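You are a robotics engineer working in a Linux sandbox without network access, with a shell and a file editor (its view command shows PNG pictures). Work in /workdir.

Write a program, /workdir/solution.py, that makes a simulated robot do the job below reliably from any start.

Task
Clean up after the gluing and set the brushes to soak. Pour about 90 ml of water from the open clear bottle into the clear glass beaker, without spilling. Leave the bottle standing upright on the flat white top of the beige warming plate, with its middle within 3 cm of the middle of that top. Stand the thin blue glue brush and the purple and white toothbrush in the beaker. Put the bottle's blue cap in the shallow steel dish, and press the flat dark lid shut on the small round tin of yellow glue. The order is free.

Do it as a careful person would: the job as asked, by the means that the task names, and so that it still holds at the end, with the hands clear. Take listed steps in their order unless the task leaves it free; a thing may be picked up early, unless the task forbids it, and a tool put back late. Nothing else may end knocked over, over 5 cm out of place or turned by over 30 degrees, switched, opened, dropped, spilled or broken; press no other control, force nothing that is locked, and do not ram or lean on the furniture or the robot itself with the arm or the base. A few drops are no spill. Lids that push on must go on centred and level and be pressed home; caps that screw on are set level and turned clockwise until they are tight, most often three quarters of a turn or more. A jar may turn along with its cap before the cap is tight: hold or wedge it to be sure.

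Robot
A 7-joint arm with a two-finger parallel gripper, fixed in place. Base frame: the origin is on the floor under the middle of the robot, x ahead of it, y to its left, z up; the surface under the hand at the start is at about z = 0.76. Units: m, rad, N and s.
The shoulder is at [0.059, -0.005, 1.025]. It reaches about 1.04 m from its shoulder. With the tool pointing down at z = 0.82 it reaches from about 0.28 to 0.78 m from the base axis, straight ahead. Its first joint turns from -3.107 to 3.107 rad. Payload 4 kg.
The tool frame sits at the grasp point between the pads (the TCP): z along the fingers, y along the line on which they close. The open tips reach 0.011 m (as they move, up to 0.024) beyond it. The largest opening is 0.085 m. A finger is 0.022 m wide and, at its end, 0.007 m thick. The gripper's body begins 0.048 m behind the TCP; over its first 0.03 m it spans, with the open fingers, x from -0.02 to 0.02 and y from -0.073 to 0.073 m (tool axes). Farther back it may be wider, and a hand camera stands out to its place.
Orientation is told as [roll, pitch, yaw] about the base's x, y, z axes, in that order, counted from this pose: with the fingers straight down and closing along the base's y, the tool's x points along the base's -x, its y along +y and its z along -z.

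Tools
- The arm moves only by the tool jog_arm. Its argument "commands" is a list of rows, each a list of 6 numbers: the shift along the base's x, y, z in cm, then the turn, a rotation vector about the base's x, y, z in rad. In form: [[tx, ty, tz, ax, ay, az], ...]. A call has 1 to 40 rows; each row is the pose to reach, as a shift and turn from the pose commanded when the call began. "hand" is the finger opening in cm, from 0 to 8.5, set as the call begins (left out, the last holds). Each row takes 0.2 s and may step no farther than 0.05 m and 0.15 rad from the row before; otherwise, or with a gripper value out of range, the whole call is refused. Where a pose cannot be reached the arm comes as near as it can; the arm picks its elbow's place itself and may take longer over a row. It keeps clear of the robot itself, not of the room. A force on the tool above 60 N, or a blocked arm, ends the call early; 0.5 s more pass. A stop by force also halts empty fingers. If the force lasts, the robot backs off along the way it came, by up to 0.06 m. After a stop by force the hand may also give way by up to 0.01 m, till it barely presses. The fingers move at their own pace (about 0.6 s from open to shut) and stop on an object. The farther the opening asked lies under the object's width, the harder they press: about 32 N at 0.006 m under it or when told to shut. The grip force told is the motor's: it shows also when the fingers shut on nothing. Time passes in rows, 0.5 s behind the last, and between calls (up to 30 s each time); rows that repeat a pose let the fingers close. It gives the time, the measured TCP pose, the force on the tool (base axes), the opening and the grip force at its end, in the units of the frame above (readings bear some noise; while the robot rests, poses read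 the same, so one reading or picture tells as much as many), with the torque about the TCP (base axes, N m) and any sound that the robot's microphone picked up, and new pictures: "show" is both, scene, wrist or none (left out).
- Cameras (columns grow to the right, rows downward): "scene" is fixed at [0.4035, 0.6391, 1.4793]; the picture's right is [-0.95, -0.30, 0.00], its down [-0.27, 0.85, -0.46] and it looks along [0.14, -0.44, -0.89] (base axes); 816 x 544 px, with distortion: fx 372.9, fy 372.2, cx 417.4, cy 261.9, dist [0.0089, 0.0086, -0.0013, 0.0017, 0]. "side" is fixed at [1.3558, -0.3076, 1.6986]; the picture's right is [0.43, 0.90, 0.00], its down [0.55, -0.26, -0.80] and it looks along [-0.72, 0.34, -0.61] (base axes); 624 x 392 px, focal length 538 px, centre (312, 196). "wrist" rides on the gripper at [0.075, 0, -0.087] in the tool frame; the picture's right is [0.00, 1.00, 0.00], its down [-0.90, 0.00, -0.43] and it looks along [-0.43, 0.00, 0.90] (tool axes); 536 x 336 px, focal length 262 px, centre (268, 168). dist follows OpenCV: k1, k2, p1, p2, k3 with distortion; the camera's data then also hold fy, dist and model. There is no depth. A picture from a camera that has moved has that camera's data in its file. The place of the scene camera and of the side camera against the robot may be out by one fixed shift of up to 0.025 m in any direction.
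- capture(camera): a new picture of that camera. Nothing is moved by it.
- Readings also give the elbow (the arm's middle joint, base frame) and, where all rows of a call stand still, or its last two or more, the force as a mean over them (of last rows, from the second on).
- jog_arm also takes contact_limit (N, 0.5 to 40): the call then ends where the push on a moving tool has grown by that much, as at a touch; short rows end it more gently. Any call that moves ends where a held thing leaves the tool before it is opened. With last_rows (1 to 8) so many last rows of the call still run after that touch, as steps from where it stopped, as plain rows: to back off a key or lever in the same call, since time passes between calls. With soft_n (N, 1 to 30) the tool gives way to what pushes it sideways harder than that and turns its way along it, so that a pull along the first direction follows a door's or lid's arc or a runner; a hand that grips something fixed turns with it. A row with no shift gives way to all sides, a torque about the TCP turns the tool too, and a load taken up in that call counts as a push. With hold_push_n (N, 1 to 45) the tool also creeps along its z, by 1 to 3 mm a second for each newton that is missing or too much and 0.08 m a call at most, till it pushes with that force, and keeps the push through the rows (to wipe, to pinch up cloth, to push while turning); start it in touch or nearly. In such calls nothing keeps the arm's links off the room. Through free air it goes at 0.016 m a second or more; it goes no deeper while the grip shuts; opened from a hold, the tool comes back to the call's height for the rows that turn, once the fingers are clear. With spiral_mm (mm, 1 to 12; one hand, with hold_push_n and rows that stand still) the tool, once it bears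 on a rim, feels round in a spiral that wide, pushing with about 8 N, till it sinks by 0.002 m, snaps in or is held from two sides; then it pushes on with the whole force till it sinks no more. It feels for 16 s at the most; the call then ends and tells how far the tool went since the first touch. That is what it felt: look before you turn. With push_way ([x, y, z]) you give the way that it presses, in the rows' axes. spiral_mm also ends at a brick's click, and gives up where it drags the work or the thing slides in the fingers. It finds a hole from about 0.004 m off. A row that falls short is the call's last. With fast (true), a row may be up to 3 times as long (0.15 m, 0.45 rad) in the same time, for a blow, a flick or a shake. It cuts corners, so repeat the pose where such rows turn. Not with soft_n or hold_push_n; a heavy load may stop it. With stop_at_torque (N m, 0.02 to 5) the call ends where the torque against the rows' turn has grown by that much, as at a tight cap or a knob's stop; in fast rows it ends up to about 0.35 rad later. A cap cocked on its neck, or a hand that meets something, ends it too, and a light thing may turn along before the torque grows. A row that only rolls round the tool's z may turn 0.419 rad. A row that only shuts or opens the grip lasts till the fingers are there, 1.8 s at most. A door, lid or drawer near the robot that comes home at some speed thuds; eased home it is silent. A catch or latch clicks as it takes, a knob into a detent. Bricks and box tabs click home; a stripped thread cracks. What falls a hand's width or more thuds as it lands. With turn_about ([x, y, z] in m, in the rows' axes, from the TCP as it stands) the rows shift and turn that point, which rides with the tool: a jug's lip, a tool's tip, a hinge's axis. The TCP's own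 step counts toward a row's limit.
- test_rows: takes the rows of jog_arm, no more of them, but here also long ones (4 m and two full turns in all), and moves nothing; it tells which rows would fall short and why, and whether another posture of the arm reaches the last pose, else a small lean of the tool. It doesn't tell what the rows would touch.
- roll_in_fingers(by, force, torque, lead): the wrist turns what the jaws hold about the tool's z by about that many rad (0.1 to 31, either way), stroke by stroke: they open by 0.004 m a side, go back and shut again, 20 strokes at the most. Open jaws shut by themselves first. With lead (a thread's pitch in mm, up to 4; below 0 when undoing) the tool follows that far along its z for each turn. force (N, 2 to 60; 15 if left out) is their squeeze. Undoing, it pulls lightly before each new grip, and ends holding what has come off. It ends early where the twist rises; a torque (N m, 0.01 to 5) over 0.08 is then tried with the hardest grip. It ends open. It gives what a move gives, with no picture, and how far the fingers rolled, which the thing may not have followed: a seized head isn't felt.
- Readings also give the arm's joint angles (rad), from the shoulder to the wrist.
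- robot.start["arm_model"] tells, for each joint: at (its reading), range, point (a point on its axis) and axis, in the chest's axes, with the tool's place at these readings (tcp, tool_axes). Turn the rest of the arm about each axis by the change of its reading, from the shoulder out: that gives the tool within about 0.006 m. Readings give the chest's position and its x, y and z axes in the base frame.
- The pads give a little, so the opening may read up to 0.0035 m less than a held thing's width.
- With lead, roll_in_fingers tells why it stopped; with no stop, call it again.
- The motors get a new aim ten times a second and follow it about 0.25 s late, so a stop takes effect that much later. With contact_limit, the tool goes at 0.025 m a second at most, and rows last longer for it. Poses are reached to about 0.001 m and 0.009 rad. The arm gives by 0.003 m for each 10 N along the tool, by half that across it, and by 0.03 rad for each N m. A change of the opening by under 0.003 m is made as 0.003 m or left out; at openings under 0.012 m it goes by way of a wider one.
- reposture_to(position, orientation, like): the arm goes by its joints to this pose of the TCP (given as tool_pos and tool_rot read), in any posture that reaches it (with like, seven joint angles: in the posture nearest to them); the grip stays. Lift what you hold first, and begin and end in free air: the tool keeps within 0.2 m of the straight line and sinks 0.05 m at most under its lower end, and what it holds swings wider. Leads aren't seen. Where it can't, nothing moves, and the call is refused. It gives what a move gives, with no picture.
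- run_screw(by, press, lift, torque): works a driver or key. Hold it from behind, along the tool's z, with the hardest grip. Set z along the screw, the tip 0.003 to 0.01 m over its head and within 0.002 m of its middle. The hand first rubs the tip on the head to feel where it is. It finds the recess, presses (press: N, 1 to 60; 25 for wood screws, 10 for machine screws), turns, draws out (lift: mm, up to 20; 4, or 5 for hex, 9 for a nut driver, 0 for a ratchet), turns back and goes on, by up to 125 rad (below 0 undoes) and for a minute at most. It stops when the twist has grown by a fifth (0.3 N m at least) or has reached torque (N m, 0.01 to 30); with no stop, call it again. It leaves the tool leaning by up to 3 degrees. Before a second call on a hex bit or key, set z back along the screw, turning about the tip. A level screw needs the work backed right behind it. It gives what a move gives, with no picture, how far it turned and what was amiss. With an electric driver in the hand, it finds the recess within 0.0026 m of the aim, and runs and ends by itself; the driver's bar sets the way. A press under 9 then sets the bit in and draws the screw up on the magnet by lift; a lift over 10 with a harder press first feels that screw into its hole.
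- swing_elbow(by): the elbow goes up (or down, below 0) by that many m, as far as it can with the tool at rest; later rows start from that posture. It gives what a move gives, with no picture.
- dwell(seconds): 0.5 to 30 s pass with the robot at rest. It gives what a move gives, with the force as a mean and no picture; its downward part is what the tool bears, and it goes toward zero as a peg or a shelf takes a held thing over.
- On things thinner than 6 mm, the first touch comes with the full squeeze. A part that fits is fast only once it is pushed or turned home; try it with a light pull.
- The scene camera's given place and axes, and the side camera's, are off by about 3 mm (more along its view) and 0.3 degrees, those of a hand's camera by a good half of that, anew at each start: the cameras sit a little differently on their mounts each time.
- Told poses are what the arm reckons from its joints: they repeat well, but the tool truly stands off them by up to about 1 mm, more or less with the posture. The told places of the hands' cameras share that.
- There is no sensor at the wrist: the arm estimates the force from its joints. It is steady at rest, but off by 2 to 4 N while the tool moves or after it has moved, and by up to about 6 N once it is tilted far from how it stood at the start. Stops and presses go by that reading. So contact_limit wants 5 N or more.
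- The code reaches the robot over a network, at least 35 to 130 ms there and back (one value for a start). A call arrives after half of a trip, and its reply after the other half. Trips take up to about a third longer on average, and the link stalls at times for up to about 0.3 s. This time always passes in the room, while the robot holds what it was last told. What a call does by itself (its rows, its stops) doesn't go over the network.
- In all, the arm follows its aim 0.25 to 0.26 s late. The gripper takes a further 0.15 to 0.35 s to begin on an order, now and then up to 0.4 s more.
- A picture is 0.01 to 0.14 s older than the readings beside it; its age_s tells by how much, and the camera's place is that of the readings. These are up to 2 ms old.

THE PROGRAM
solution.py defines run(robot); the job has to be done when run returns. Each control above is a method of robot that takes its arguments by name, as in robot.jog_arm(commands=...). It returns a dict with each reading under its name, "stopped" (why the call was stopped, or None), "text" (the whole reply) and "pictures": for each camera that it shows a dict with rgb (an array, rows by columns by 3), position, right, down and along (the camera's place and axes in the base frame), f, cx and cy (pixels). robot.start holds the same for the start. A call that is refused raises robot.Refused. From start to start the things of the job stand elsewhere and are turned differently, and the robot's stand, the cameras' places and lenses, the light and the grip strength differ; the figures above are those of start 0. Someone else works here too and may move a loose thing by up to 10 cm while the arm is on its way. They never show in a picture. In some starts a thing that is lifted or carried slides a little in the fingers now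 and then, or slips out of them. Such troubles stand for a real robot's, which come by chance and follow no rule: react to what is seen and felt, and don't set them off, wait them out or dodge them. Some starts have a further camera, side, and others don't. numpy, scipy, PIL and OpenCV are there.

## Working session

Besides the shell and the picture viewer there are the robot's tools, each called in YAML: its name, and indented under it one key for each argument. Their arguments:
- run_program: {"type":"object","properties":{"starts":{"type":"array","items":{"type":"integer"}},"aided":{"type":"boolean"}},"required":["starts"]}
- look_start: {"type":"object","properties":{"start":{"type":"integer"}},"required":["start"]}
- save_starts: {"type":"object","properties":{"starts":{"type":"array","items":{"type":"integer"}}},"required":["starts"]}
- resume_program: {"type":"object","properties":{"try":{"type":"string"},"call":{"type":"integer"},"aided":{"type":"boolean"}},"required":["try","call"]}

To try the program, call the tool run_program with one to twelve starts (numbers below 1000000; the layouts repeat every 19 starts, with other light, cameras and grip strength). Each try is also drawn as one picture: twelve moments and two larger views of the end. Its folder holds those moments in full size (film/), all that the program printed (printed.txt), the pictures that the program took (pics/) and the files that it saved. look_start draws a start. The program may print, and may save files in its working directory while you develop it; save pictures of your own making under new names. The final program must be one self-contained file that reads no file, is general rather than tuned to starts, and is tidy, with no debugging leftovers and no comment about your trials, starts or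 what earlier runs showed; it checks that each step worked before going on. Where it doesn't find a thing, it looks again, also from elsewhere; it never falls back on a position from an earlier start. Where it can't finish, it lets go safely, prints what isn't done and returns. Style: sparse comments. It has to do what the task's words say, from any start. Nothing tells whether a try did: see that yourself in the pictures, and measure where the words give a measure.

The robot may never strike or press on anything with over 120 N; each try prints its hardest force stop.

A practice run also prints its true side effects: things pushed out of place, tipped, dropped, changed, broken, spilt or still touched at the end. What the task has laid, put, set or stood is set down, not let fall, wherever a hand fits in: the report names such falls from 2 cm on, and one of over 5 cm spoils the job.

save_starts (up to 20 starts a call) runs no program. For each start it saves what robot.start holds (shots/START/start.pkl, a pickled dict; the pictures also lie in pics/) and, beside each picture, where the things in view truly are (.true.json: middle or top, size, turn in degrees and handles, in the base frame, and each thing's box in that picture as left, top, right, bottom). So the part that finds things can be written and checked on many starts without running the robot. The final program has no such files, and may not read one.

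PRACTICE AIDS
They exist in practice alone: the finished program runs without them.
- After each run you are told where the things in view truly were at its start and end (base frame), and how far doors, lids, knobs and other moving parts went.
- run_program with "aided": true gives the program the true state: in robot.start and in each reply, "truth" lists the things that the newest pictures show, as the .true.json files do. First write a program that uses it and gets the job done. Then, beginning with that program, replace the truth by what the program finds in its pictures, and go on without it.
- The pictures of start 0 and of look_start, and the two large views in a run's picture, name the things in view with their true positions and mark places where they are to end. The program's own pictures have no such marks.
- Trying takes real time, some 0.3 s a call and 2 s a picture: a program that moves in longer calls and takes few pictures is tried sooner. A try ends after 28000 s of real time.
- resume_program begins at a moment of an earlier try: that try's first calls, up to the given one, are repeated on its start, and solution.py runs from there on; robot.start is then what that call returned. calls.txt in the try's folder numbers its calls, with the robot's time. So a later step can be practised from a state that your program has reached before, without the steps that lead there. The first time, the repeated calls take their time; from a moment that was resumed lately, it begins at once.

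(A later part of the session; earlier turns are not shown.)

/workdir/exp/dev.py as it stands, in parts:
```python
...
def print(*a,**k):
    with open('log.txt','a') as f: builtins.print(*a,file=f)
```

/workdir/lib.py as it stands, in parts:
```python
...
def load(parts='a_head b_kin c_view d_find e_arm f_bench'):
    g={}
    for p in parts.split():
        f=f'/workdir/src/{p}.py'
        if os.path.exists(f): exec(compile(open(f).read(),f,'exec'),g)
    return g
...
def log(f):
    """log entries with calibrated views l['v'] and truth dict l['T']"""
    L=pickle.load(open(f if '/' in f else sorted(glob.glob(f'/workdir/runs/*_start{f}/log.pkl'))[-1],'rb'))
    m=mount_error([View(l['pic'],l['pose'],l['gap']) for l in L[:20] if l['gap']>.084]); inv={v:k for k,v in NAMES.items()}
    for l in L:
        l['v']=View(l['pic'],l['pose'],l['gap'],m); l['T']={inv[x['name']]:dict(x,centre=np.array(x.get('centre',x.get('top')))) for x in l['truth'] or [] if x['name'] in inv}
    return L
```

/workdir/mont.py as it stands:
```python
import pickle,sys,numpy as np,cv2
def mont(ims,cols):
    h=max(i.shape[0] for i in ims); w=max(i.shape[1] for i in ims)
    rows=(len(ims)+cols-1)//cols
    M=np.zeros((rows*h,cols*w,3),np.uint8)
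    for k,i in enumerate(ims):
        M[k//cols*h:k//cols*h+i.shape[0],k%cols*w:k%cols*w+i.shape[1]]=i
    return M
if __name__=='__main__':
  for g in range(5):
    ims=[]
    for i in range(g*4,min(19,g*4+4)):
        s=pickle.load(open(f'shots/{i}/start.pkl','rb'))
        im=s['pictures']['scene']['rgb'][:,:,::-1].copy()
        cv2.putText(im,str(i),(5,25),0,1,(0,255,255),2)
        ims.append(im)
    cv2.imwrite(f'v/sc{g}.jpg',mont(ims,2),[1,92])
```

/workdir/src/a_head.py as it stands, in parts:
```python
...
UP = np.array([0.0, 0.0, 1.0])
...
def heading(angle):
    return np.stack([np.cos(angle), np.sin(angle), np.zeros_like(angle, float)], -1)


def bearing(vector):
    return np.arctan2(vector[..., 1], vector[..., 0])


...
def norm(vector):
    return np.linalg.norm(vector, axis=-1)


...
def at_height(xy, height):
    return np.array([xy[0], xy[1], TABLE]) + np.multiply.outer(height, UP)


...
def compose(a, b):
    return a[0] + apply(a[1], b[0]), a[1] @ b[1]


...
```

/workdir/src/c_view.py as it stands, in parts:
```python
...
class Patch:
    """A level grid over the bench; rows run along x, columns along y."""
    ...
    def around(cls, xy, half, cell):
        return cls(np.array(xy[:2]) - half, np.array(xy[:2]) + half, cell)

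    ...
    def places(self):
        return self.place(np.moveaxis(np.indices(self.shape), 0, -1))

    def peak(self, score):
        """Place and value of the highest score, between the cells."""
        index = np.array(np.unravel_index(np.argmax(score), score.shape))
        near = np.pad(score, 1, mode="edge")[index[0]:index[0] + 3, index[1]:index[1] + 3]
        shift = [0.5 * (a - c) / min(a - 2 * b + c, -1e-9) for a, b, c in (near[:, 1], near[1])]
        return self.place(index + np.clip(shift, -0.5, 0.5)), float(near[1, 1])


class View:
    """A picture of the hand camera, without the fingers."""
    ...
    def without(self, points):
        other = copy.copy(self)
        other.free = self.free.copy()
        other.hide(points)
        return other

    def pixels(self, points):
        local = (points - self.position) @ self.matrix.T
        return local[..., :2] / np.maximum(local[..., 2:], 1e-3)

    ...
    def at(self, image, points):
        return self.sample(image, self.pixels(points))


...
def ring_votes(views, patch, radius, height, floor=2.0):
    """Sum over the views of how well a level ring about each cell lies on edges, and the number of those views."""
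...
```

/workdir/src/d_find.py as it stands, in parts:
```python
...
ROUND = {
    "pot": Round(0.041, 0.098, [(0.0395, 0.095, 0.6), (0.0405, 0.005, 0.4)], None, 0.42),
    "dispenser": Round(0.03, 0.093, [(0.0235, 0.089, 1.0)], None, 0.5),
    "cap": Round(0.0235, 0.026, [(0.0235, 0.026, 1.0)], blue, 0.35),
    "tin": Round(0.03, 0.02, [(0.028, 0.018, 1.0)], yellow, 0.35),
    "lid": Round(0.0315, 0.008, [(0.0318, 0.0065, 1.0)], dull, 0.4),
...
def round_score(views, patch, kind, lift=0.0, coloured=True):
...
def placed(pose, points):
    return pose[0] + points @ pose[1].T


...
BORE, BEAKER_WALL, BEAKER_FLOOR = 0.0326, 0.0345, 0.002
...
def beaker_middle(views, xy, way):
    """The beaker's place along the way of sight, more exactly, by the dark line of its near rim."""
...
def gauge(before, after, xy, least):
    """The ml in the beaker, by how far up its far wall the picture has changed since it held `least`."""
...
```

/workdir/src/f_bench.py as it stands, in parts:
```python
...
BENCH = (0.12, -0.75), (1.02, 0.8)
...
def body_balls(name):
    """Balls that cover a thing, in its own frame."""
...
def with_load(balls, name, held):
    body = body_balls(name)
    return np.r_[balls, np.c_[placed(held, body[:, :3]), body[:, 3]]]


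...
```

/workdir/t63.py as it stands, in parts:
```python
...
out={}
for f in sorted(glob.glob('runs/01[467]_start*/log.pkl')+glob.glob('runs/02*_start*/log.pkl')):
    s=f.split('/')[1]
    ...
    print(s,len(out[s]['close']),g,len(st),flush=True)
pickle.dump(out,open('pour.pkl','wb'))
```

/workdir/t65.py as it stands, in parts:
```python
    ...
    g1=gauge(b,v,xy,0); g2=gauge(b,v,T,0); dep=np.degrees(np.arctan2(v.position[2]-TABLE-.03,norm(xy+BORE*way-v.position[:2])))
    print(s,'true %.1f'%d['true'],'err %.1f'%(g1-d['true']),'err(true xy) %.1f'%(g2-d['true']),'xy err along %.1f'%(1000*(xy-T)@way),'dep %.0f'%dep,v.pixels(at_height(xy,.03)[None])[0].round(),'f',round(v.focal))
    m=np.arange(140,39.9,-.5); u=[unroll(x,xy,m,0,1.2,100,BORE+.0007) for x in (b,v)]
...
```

```bash
cd /workdir; python3 sm.py 021 | cut -c1-170 | awk '/^62009/{c=1} c&&n++>12{exit} {print}'; grep -n 'find_standing\|stand the' runs/021_start62009/log.txt | head -40 | cut -c1-150
```

```text
61002 L12 G 67.0 81.5 86.5 | stir 4.8 [5.9, 43.2] | F 0.97 | lid 2 snap  | grip 30.8 ['[ 0.2  2.4 -0.7]']
       refit 22 True [-18.2   1.   12.1] [ 0.     0.047 -0.   ]
       refit 23 True [-3.7  0.4 -1.9] [0.    0.077 0.   ]
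       refit 26 True [-14.6   0.1 -10.1] [0.    0.317 0.   ]
61006 L16 G 70.0 90.0 | stir 5.1 [7.2, 45.9] | F 0.96 | lid 1 snap  | grip 32.1 ['[-0.2 -0.6  2.1]']
       refused [0.26 0.31 1.07] [ 0.15  0.41 -0.81  1.5  -0.12  1.52  1.95] t: 497.9 | force: [-2.3, -0.2, 0.3] | wrist_torque: [0.04, -0.27, -0.01] | fing
       refused [0.28 0.32 1.07] [ 0.35  0.5  -0.66  1.33 -0.07  1.66  2.17] t: 497.9 | force: [-2.3, -0.2, 0.3] | wrist_torque: [0.04, -0.27, -0.01] | fing
       refused [0.28 0.32 1.07] [ 0.35  0.5  -0.66  1.33 -0.07  1.66  2.17] t: 497.9 | force: [-2.3, -0.2, 0.3] | wrist_torque: [0.04, -0.27, -0.01] | fing
62000 L3 G 57.5 90.0 | stir 2.5 [33.7] | F 0.94 | lid 1 snap  | grip 42.6 ['[ 0.4  0.4 -2.9]']
62001 L4 G 57.5 98.0 | stir 2.6 [12.9] | F 0.98 | lid 1 snap  | grip 36.8 ['[0.1 2.9 5. ]']
62002 L5 G 61.5 87.0 | stir 2.0 [6.1, 38.2] | F 0.91 | lid 1 snap  | grip 42.7 ['[ 1.2 -1.8 -2.1]']
62003 L6 G 62.5 88.5 | stir 5.2 [6.6, 62.0] | F 0.74 | lid 1 snap  | grip 22.6 ['[-0.5  0.6  0.3]']
       refit 56 True [-3.5 -0.1 -1.4] [ 0.     0.042 -0.   ]
62004 L7 G 66.0 88.5 | stir 4.3 [6.1, 7.0, 6.6, 7.3, 72.4] | F 0.94 | lid 1 snap  | grip 25.3 ['[ 0.5  0.5 -0.9]']
       refit 56 True [-10.8  -0.1  -3.9] [0.   0.07 0.  ]
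       jog 268.2 at [0.4794, 0.021, 0.8511] load z 0.8208 0.0348 0.0 stopped in row 6: the held thing left the tool; the commande 
     put the cap in the dish: the arm was stopped on its way
       detect 63 cap 2 False False moved False err False
       detect 69 cap 6 True [0.4483 0.1225] moved 106 err [-0.7  0.5]
62005 L8 G 48.0 96.0 | stir 2.8 [57.7] | F 0.91 | lid 1 snap  | grip 23.7 ['[-1.8  2.5 -4.7]']
62006 L9 G 54.0 89.0 | stir 3.4 [33.1] | F 0.94 | lid 1 snap  | grip 28.0 ['[ 0.1 -0.5 -0.1]']
62007 L10 G 64.0 88.5 | stir 2.7 [82.4] | F 0.97 | lid 1 snap press | grip 20.8 ['[-1.9  0.8 -3.5]']
62008 L11 G 52.5 86.5 | stir 2.2 [51.6] | F 0.95 | lid 2 snap  | grip 21.7 ['[-0.7  0.3  2.6]']
       refit 51 True [-3.8 -0.1 -2.5] [0.    0.067 0.   ]
       refit 63 True [-0.5  0.   4.2] [0. 0. 0.]
62009 L12 G 79.5 87.0 | stir 1.8 [71.0] | F 0.0 | lid 1 snap  | grip 34.0 ['[-0.7 -0.2  1.7]']
       detect 76 beaker 2 False False moved False err False
       detect 82 beaker 6 False False moved False err False
       detect 110 toothbrush 6 False False moved False err False
       detect 130 toothbrush 20 False False moved False err False
       detect 130 toothbrush 20 False False moved False err False
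     stand the toothbrush in the beaker: the toothbrush is nowhere to be seen
       detect 138 toothbrush 6 False False moved False err False
       detect 158 toothbrush 20 False False moved False err False
       detect 158 toothbrush 20 False False moved False err False
     stand the toothbrush in the beaker: the toothbrush is nowhere to be seen
       detect 174 glue brush 6 True [0.2085 0.3883] moved 216 err [-41.5  34.3]
       detect 175 glue brush 1 True [0.3781 0.3238] moved 46 err [117.1 -40.2]
112:stand the glue brush in the beaker soaking 374.2
114:stand the glue brush in the beaker soak 374.2
123:stand the glue brush in the beaker soaking 421.3
126:   find_standing 72 0.96
128:stand the toothbrush in the beaker soaking 430.1
130:stand the toothbrush in the beaker soak 430.1
139:stand the toothbrush in the beaker soaking 478.7
145:   find_standing 104 0.0
147:stand the toothbrush in the beaker soak 545.8
151:stand the toothbrush in the beaker: the toothbrush is nowhere to be seen
153:stand the toothbrush in the beaker soaking 601.2
156:   find_standing 132 0.0
158:stand the toothbrush in the beaker soak 607.3
162:stand the toothbrush in the beaker: the toothbrush is nowhere to be seen
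164:stand the toothbrush in the beaker soaking 663.9
167:   find_standing 160 0.0
184:stand the glue brush in the beaker soaking 683.1
187:   find_standing 168 0.0
189:stand the glue brush in the beaker soak 688.1
199:stand the glue brush in the beaker: the glue brush doesn't stay where it was seen
201:stand the glue brush in the beaker soaking 741.1
204:   find_standing 180 0.0
206:stand the glue brush in the beaker soak 750.5
210:stand the glue brush in the beaker: the glue brush is nowhere to be seen
212:stand the glue brush in the beaker soaking 806.5
215:   find_standing 208 0.0
217:stand the toothbrush in the beaker soaking 811.9
220:   find_standing 210 0.0
222:stand the toothbrush in the beaker soak 816.0
226:stand the toothbrush in the beaker: the toothbrush is nowhere to be seen
228:stand the toothbrush in the beaker soaking 874.9
231:   find_standing 238 0.0
233:stand the toothbrush in the beaker soak 881.2
237:stand the toothbrush in the beaker: the toothbrush is nowhere to be seen
239:stand the toothbrush in the beaker soaking 937.3
242:   find_standing 266 0.0
259:stand the glue brush in the beaker soaking 957.8
262:   find_standing 274 0.0
264:stand the glue brush in the beaker soak 962.8
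268:stand the glue brush in the beaker: the glue brush is nowhere to be seen
```

```bash
cd /workdir && sed -n '123,146p' runs/021_start62009/log.txt | cut -c1-170; cat > t73.py <<'EOF'
from lib import *
from mont import mont
L=log('62009'); xy=np.array([.255,.345])
for idx in ([71,72],[75,76],list(range(77,83)),list(range(83,103)),list(range(20))):
    V=[L[i]['v'] for i in idx]; P=Patch.around(xy,.07,.0015) if len(V)<10 else Patch(*BENCH,.0015)
    sc=round_score(V,P,ROUND['beaker']); at=sc*(norm(P.places()-xy)<.006); far=sc*(norm(P.places()-xy)>.02)
    print(idx[0],len(idx),P.peak(at),P.peak(far),[round(float((lambda t,c:(t/np.maximum(c,.5))*(norm(P.places()-xy)<.003))(*ring_votes(V,P,r,h)).max()),2) for r,h,_ in ROUND['beaker'].rings])
ims=[]
for i in 71,72,75,76:
    v=L[i]['v']; p=v.pixels(at_height(xy,.07)[None])[0]; k=3; w,h=110,90; x0,y0=int(p[0])-w,int(p[1])-h
    ims.append(cv2.warpAffine(np.uint8(np.clip(v.rgb[:,:,::-1]*1.3,0,255)),np.float32([[k,0,-k*x0],[0,k,-k*y0]]),(2*w*k,2*h*k),flags=cv2.INTER_CUBIC))
cv2.imwrite('v/s.jpg',mont(ims,2),[1,93])
EOF
python3 t73.py
```

```text
stand the glue brush in the beaker soaking 421.3
  plan 428.4 16 q [ 0.8  0.1 -0.1  1.7 -0.   1.2  0.2] [np.float64(0.817), np.float64(0.042)] 0.1
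  detect 72 beaker 2 True [0.2539 0.347 ] moved 0 err [-0.1  2. ]
   find_standing 72 0.96
  -> True
stand the toothbrush in the beaker soaking 430.1
  -> False
stand the toothbrush in the beaker soak 430.1
  plan 439.5 8 q [ 1.1  0.4 -0.8  1.5  0.9  1.5 -2. ] [np.float64(0.413), np.float64(0.036)] 0.5
  detect 73 toothbrush 1 True [0.2942 0.4395] moved 2 err [ 4.2 -0.5]
  got toothbrush 450.6 0.0137 33.4
  plan 456.7 140 q [ 1.1  0.5 -0.7  1.3  0.7  1.6 -2. ] [np.float64(0.393), np.float64(0.054)] 0.5
  held 74 toothbrush true-exp (tool mm) [-6.5 -0.4  0.9] 0.0137 33.7
  detect 74 beaker 1 True [0.2557 0.3473] moved 2 err [1.7 2.3]
  jog 468.9 to [0.2471 0.3341 0.9394] at [0.247, 0.3341, 0.9394] load z 0.9434 F [-0.4, 0.2, 1.1] 0.0118 33.7  
  -> True
stand the toothbrush in the beaker soaking 478.7
  plan 485.9 16 q [ 0.8  0.1 -0.1  1.7 -0.   1.2  0.2] [np.float64(0.82), np.float64(0.043)] 0.1
  detect 76 beaker 2 False False moved False err False
  detect 82 beaker 6 False False moved False err False
  plan 544.1 93 q [-0.5  0.1 -0.   1.8 -0.1  1.   0.3] [np.float64(0.74), np.float64(0.082)] 0.1
  detect 104 beaker 2 True [ 0.4986 -0.1294] moved 0 err [ 244.6 -474.4]
   find_standing 104 0.0
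  -> False
71 2 (array([0.25396633, 0.34718417]), 0.3175317347049713) (array([0.26663309, 0.28128342]), 0.19651710987091064) [0.39, 0.21]
75 2 (array([0.25431872, 0.34777894]), 0.1911812275648117) (array([0.19073027, 0.30317134]), 0.23452258110046387) [0.2, 0.23]
77 6 (array([0.25611524, 0.34785466]), 0.20958785712718964) (array([0.20879018, 0.29680202]), 0.16294895112514496) [0.25, 0.24]
83 20 (array([0.25523456, 0.34732745]), 0.24678631126880646) (array([ 0.49829597, -0.12922688]), 0.46343544125556946) [0.27, 0.31]
0 20 (array([0.25472724, 0.34676278]), 0.39981889724731445) (array([0.54936322, 0.18459871]), 0.40890607237815857) [0.47, 0.37]
```

View /workdir/v/s.jpg

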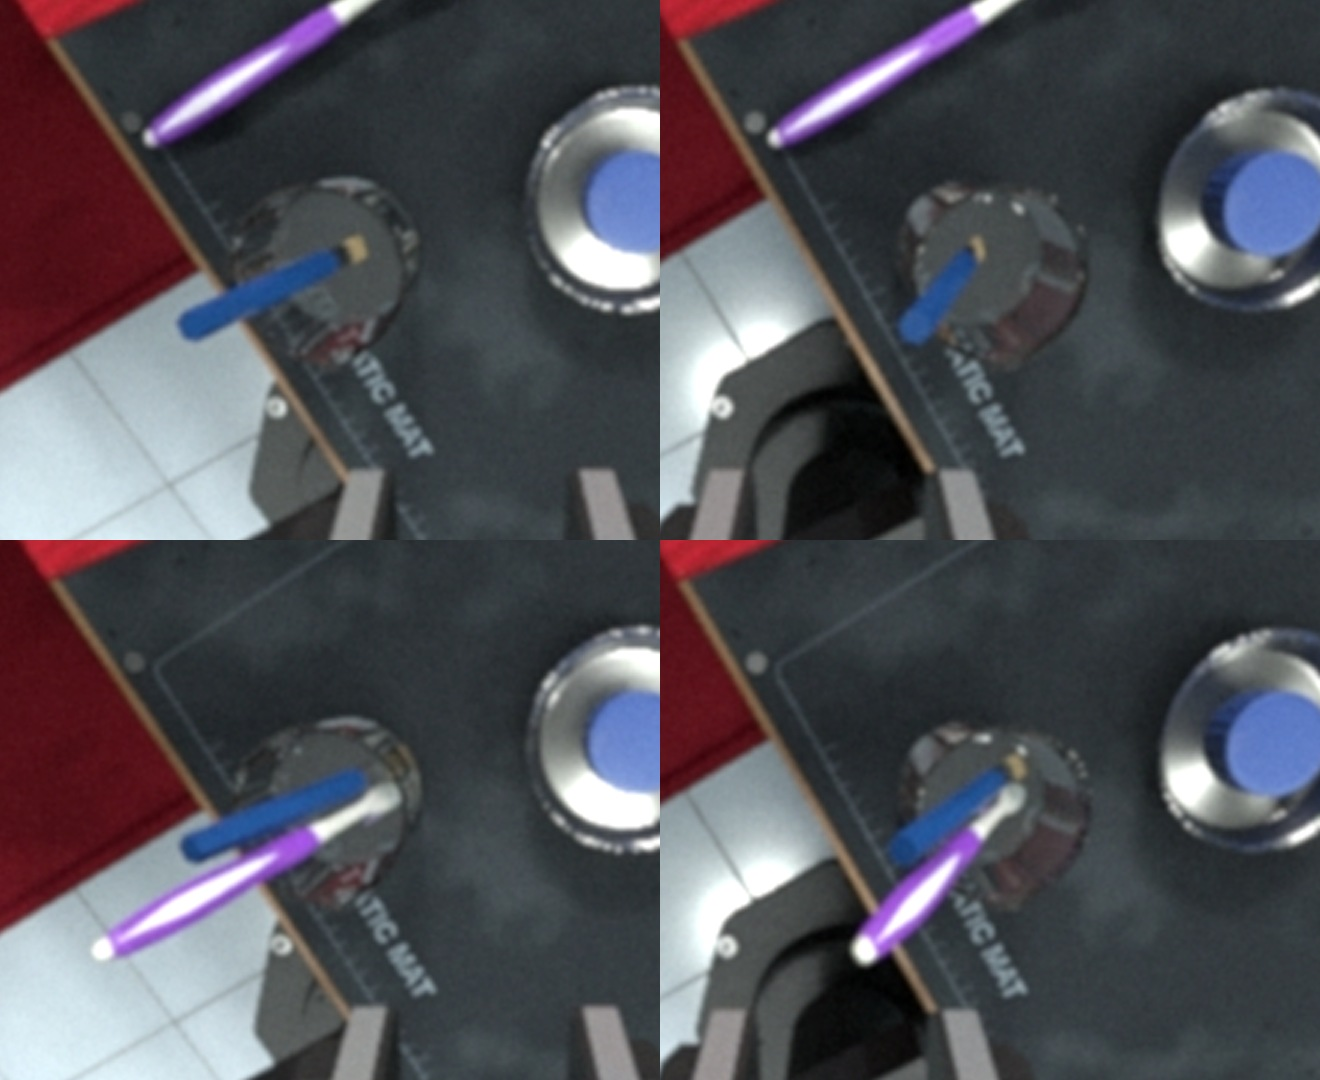

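```bash
cd /workdir && cat > t74.py <<'EOF'
from lib import *
import re
rng=np.random.default_rng(0); R=[]
for f in sorted(glob.glob('runs/017_start*/log.pkl')+glob.glob('runs/02*_start*/log.pkl'))[int(sys.argv[1])::2]:
    s=f.split('/')[1]; L=log(f); txt=open(f[:-3]+'txt').read()
    for i,name,n in re.findall(r'  detect (\d+) (bottle|beaker|dish|tin|cap|lid) ([12]) ',txt):
        i,n=int(i),int(n); l=L[i]
        if name not in l['T'] and not (name=='lid' and 'tin' in l['T']) or i>100: continue
        T=l['T'].get(name,l['T'].get('tin')); xy=T['centre'][:2]; kind=ROUND[name]
        lift={'bottle':.074*(T['centre'][2]>.88),'cap':.008*(T['centre'][2]>.778),'lid':.013*(n==2)}.get(name,0)
        V=[x['v'] for x in L[i-n+1:i+1]]
        if l['load']:
            b=with_load(np.zeros((0,4)),l['load'],l['held']) if 0 else np.c_[placed(l['held'],body_balls(l['load'])[:,:3]),body_balls(l['load'])[:,3]]
            V=[v.without(placed(l['pose'],(b[:,None,:3]+1.1*b[:,None,3:]*np.r_[np.eye(3),-np.eye(3)]).reshape(-1,3))) for v in V]
        P=Patch.around(xy,.17,.001 if n==1 else .0015); sc=round_score(V,P,kind,lift); d=norm(P.places()-xy)
        null=[float((sc*(norm(P.places()-xy-rng.uniform(2*kind.radius+.012,.11+kind.radius)*heading(rng.uniform(0,6.3))[:2])<.012)).max()) for _ in range(6)]
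        R.append((name,n,l['load'],l['tag'].split('/')[-1] if n==1 else l['tag'],float((sc*(d<.008)).max()),null,s,i))
pickle.dump(R,open(f'/tmp/m{sys.argv[1]}.pkl','wb'))
EOF
(python3 t74.py 0 &) ; python3 t74.py 1; sleep 15; cat > t75.py <<'EOF'
from lib import *
R=pickle.load(open('/tmp/m0.pkl','rb'))+pickle.load(open('/tmp/m1.pkl','rb'))
for k in sorted({(r[0],r[1],str(r[2])) for r in R}):
    g=sorted([r for r in R if (r[0],r[1],str(r[2]))==k],key=lambda r:r[4]); nul=np.concatenate([r[5] for r in g])
    print(k,len(g),'thr %.2f'%(ROUND[k[0]].least+.05*(k[1]==1)),'true',np.round([r[4] for r in g[:5]],2),'med %.2f'%g[len(g)//2][4],'null 50/95/99',np.percentile(nul,[50,95,99]).round(2),g[0][6:])
EOF
python3 t75.py
```

```text
('beaker', 1, 'bottle') 35 thr 0.27 true [0.53 0.53 0.53 0.54 0.56] med 0.64 null 50/95/99 [0.05 0.21 0.37] ('020_start60001', 31)
('beaker', 1, 'glue brush') 36 thr 0.27 true [0.4  0.48 0.48 0.48 0.49] med 0.59 null 50/95/99 [0.08 0.26 0.44] ('021_start62009', 70)
('beaker', 1, 'toothbrush') 36 thr 0.27 true [0.39 0.42 0.43 0.44 0.44] med 0.53 null 50/95/99 [0.08 0.23 0.39] ('021_start62009', 74)
('beaker', 2, 'None') 145 thr 0.22 true [0.19 0.26 0.26 0.26 0.26] med 0.37 null 50/95/99 [0.07 0.23 0.33] ('021_start62009', 76)
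('bottle', 1, 'None') 74 thr 0.35 true [0.45 0.49 0.5  0.53 0.53] med 0.65 null 50/95/99 [0.06 0.24 0.37] ('017_start50009', 20)
('bottle', 2, 'None') 71 thr 0.30 true [0.74 0.74 0.75 0.75 0.78] med 0.81 null 50/95/99 [0.07 0.17 0.22] ('021_start62004', 60)
('cap', 1, 'None') 38 thr 0.40 true [0.92 0.93 0.94 0.94 0.94] med 0.95 null 50/95/99 [0.02 0.06 0.11] ('021_start62004', 70)
('cap', 2, 'None') 76 thr 0.35 true [0.78 0.78 0.78 0.79 0.79] med 0.82 null 50/95/99 [0.01 0.03 0.06] ('017_start50009', 62)
('dish', 1, 'cap') 36 thr 0.40 true [0.74 0.76 0.78 0.78 0.79] med 0.83 null 50/95/99 [0.01 0.16 0.24] ('021_start61002', 64)
('dish', 2, 'None') 76 thr 0.35 true [0.6  0.63 0.64 0.64 0.64] med 0.68 null 50/95/99 [0.04 0.2  0.27] ('021_start62009', 64)
('lid', 1, 'None') 40 thr 0.45 true [0.45 0.47 0.48 0.84 0.89] med 0.94 null 50/95/99 [0.05 0.29 0.36] ('017_start50007', 26)
('lid', 2, 'None') 72 thr 0.40 true [0.61 0.61 0.63 0.64 0.65] med 0.71 null 50/95/99 [0.02 0.14 0.36] ('021_start62008', 65)
('tin', 1, 'lid') 37 thr 0.40 true [0.96 0.96 0.96 0.96 0.96] med 0.98 null 50/95/99 [0.02 0.09 0.15] ('021_start61002', 69)
```

```bash
cd /workdir && sed -i "s|sorted(glob.glob('runs/01\[467\]_start\*/log.pkl')+glob.glob('runs/02\*_start\*/log.pkl'))|sorted(glob.glob(f'runs/{sys.argv[1]}_start*/log.pkl'))|; s|open('pour.pkl','wb')|open(f'pour{sys.argv[1]}.pkl','wb')|" t63.py && python3 t63.py 021 >/dev/null && cat > t76.py <<'EOF'
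"""t76.py RUN: true ml from the close-ups against the gauge; strips of each round"""
from lib import *
from mont import mont
D=pickle.load(open(f'pour{sys.argv[1]}.pkl','rb'))
def vw(p): return View(p['pic'],p['pose'],p['gap'],p['mount'])
def unroll(v,xy,ml,side=0,half=1.0,n=100,r=BORE):
    a=bearing(at_height(xy,0.)-v.position)+side+np.linspace(-half,half,n)
    return v.at(v.rgb,at_height(xy,.002+ml*1e-6/(np.pi*BORE**2))[:,None]+r*heading(a))
ml=np.arange(118,64.9,-.5); ims=[]
for s,d in D.items():
    est=[]
    for c in d['close']:
        v=vw(c); xy=(c['T'] if c['T'] is not None else c['spots']['beaker'][0])[:2]
        for side in 0,np.pi:
            g=np.log(unroll(v,xy,ml,side,1.1 if side==0 else .9,90).mean(-1)+10)
            e=np.median(np.abs(ndimage.gaussian_filter1d(g,2.5,0,order=1)),1) if side==0 else np.median(-ndimage.gaussian_filter1d(g,2.5,0,order=2),1)
            est.append(float(ml[6:-6][np.argmax(e[6:-6])]))
    b=vw(d['before']); print(s,'gauge',[g for _,g in d['after']],'now',[gauge(b,vw(a),a['spots']['beaker'][0],0) for a,_ in d['after']],'true %.1f'%np.median(est),est)
    row=[]; m=np.arange(125,24.9,-.5)
    for a,g in d['after'][-2:]:
        v=vw(a); xy=a['spots']['beaker'][0]; xy=beaker_middle([b,v],xy,bearing(at_height(xy,0.)-v.position)); u=[unroll(x,xy,m,0,1.0,70,BEAKER_WALL) for x in (b,v)]
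        im=np.uint8(np.clip(np.hstack([u[1][...,::-1]*1.4,np.repeat(norm(u[1]-u[0])[...,None]*4,3,-1)]),0,255)).copy(); y=int((125-g)*2); im[y:y+1,65:78]=(0,0,255); row.append(im)
    im=np.hstack([np.uint8(np.clip(u[0][...,::-1]*1.4,0,255))]+row); im=np.pad(im,((0,5),(0,355-im.shape[1]),(0,0))); cv2.putText(im,s[9:],(3,14),0,.5,(0,255,255),1); ims.append(im)
cv2.imwrite('v/s.jpg',mont(ims,4),[1,93])
EOF
python3 t76.py 021; grep -h 'tilt\|stirring\|gauge' runs/021_start62005/log.txt | tail -11
```

```text
021_start61002 gauge [67.0, 81.5, 86.5] now [67.0, 81.5, 86.5] true 91.8 [89.0, 92.5, 92.5, 91.0]
021_start61006 gauge [70.0, 90.0] now [70.0, 90.0] true 86.5 [83.5, 86.0, 87.0, 91.0]
021_start62000 gauge [57.5, 90.0] now [57.5, 90.0] true 87.5 [85.5, 87.5, 87.5, 91.0]
021_start62001 gauge [57.5, 98.0] now [57.5, 98.0] true 105.5 [104.5, 107.5, 101.5, 106.5]
021_start62002 gauge [61.5, 87.0] now [61.5, 87.0] true 89.0 [86.0, 90.0, 91.5, 88.0]
021_start62003 gauge [62.5, 88.5] now [62.5, 88.5] true 84.5 [84.5, 84.5, 84.0, 85.5]
021_start62004 gauge [66.0, 88.5] now [66.0, 88.5] true 87.2 [90.0, 88.5, 83.0, 86.0]
021_start62005 gauge [48.0, 96.0] now [48.0, 96.0] true 96.5 [94.5, 96.5, 96.5, 99.0]
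021_start62006 gauge [54.0, 89.0] now [54.0, 89.0] true 88.2 [92.0, 91.0, 82.0, 85.5]
021_start62007 gauge [64.0, 88.5] now [64.0, 88.5] true 81.5 [77.5, 80.5, 82.5, 87.0]
021_start62008 gauge [52.5, 86.5] now [52.5, 86.5] true 90.2 [86.0, 92.0, 91.5, 89.0]
021_start62009 gauge [79.5, 87.0] now [79.5, 87.0] true 85.2 [85.0, 85.5, 85.0, 86.0]
  tilt 154.7 81.1 left None poured 0.0
   stirring 46 1.5
  tilt 158.0 82.7 left None poured 0.0
   stirring 48 57.7
  tilt 164.5 88.6 left 86.46192900623609 poured 62.99999999999999
  tilt 172.9 28.6 left 86.46192900623609 poured 62.99999999999999
   gauge 49 48.0
  tilt 184.6 85.9 left 86.46192900623609 poured 48.0
  tilt 191.0 94.4 left 49.56192900623609 poured 84.9
  tilt 199.8 28.6 left 49.56192900623609 poured 84.9
   gauge 51 96.0
```

View /workdir/v/s.jpg

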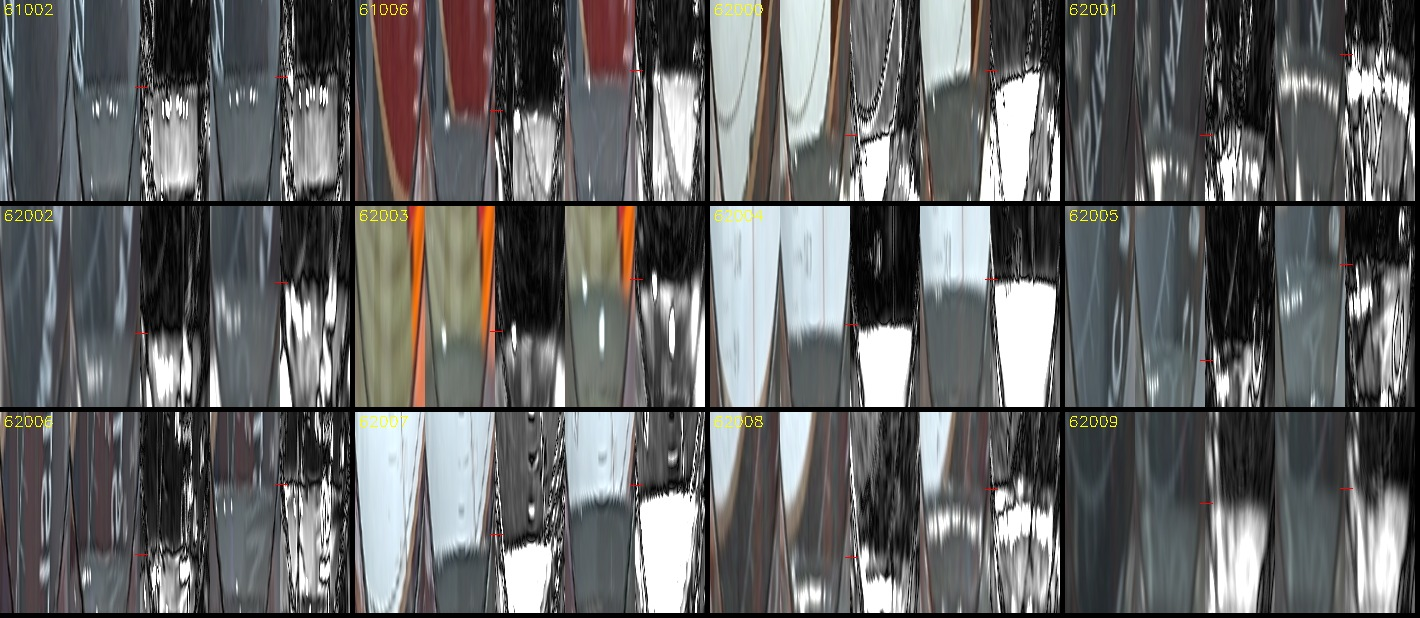

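```bash
cd /workdir && grep -h 'tilt\|stirring\|gauge\|held\|refit' runs/021_start62001/log.txt | sed -n '20,48p' | cut -c1-120; cat > t77.py <<'EOF'
from lib import *
L=log(sys.argv[1])
for i,l in enumerate(L):
    if l['load']=='bottle' and 'bottle' in l['T'] and (i%4==0 or i>=int(sys.argv[2])):
        c=compose(l['pose'],l['held']); mid=placed(c,.068*UP)
        print(i,l['tag'][:24],'tilt %.1f'%np.degrees(np.arccos(c[1][2,2])),'true-exp in bottle axes',(1000*(l['T']['bottle']['centre']-mid)@c[1]).round(1),{k:v for k,v in l['T']['bottle'].items() if k not in('name','centre','box','size')})
EOF
python3 t77.py 62001 48
```

```text
  held 38 bottle true-exp (tool mm) [0.6 0.3 3.1] 0.0672 37.2
   stirring 38 1.6
  tilt 139.9 76.6 left None poured 0.0
   stirring 40 1.9
  tilt 143.1 78.1 left None poured 0.0
   stirring 42 1.6
  tilt 146.5 79.6 left None poured 0.0
   stirring 44 1.6
  tilt 149.8 81.1 left None poured 0.0
   stirring 46 1.7
  tilt 153.1 82.7 left None poured 0.0
  held 48 bottle true-exp (tool mm) [-0.3  0.2  3.2] 0.0672 36.6
   stirring 48 1.7
  tilt 156.2 84.2 left None poured 0.0
   stirring 50 1.9
  tilt 159.6 85.8 left None poured 0.0
   stirring 52 1.5
  tilt 163.0 87.4 left None poured 0.0
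   stirring 54 12.9
  tilt 171.0 96.0 left 41.46192900623614 poured 62.99999999999999
  tilt 179.7 28.6 left 41.46192900623614 poured 62.99999999999999
  held 55 bottle true-exp (tool mm) [ 0.6 -0.4  3.9] 0.0672 36.2
   gauge 55 57.5
  tilt 191.3 91.3 left 41.46192900623614 poured 57.5
  held 56 bottle true-exp (tool mm) [0.9 0.3 3. ] 0.0672 35.7
  tilt 201.2 105.1 left 13.58692900623614 poured 85.375
  tilt 210.6 28.6 left 13.58692900623614 poured 85.375
  held 57 bottle true-exp (tool mm) [0.8 0.1 3.5] 0.0672 36.2
   gauge 57 98.0
24 watch/pour_some/pour tilt 57.4 true-exp in bottle axes [-0.3  0.2  0.3] {'yaw': 17.0, 'tilt': 57, 'foot_top_z': [0.826, 0.983]}
28 watch/flowing/pour_some/ tilt 65.4 true-exp in bottle axes [-0.1 -0.3  0.6] {'yaw': 23.0, 'tilt': 65, 'foot_top_z': [0.824, 0.97]}
32 watch/flowing/pour_some/ tilt 70.2 true-exp in bottle axes [0.  0.3 0.1] {'yaw': 26.0, 'tilt': 70, 'foot_top_z': [0.825, 0.964]}
36 watch/flowing/pour_some/ tilt 73.3 true-exp in bottle axes [ 3.2 -0.7 -1.3] {'yaw': 27.0, 'tilt': 71, 'foot_top_z': [0.821, 0.958]}
40 watch/flowing/pour_some/ tilt 76.7 true-exp in bottle axes [ 2.4  0.2 -1.2] {'yaw': 30.0, 'tilt': 75, 'foot_top_z': [0.824, 0.956]}
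44 watch/flowing/pour_some/ tilt 79.8 true-exp in bottle axes [ 2.5  0.1 -1.1] {'yaw': 33.0, 'tilt': 78, 'foot_top_z': [0.828, 0.954]}
48 watch/flowing/pour_some/ tilt 82.6 true-exp in bottle axes [ 2.4 -0.2 -2.1] {'yaw': 35.0, 'tilt': 80, 'foot_top_z': [0.831, 0.951]}
49 flowing/pour_some/pour tilt 84.3 true-exp in bottle axes [ 2.4  0.3 -1.2] {'yaw': 37.0, 'tilt': 82, 'foot_top_z': [0.833, 0.949]}
50 watch/flowing/pour_some/ tilt 84.3 true-exp in bottle axes [ 2.4  0.3 -1.2] {'yaw': 37.0, 'tilt': 82, 'foot_top_z': [0.833, 0.949]}
51 flowing/pour_some/pour tilt 85.8 true-exp in bottle axes [ 2.   0.  -0.8] {'yaw': 39.0, 'tilt': 84, 'foot_top_z': [0.835, 0.948]}
52 watch/flowing/pour_some/ tilt 85.8 true-exp in bottle axes [ 2.   0.  -0.8] {'yaw': 38.0, 'tilt': 84, 'foot_top_z': [0.835, 0.948]}
53 flowing/pour_some/pour tilt 87.3 true-exp in bottle axes [ 2.7  0.  -1. ] {'yaw': 40.0, 'tilt': 85, 'foot_top_z': [0.837, 0.947]}
54 watch/flowing/pour_some/ tilt 87.3 true-exp in bottle axes [ 2.7  0.  -1. ] {'yaw': 40.0, 'tilt': 85, 'foot_top_z': [0.837, 0.947]}
55 watch/pour tilt 28.8 true-exp in bottle axes [ 3.6  0.4 -1.7] {'yaw': 3.0, 'tilt': 27, 'foot_top_z': [0.862, 1.028]}
56 watch/pour_some/pour tilt 91.3 true-exp in bottle axes [ 3.  -0.3 -1. ] {'yaw': 44.0, 'tilt': 89, 'foot_top_z': [0.843, 0.944]}
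57 watch/pour tilt 28.8 true-exp in bottle axes [ 3.3 -0.1 -1.3] {'yaw': 3.0, 'tilt': 27, 'foot_top_z': [0.863, 1.028]}
58 set_down/park_bottle/par tilt 0.1 true-exp in bottle axes [ 2.6  0.9 -1.8] {'yaw': -90.0, 'tilt': 2, 'foot_top_z': [0.88, 1.02]}
```

```bash
cd /workdir && wc -l src/*.py && cat build.sh b.sh
```

```text
  136 src/a_head.py
  118 src/b_kin.py
   99 src/base0.py
  116 src/c_view.py
  424 src/d_find.py
  127 src/e_arm.py
  253 src/f_bench.py
  161 src/g_hand.py
  326 src/h_job.py
   47 src/i_run.py
 1807 total
#!/bin/bash
cd /workdir; cat "$@" > solution.py; python3 -m py_compile solution.py && echo built
#!/bin/bash
cd /workdir; ./build.sh src/[a-z]_*.py exp/dev.py exp/e8.py "$@"
```

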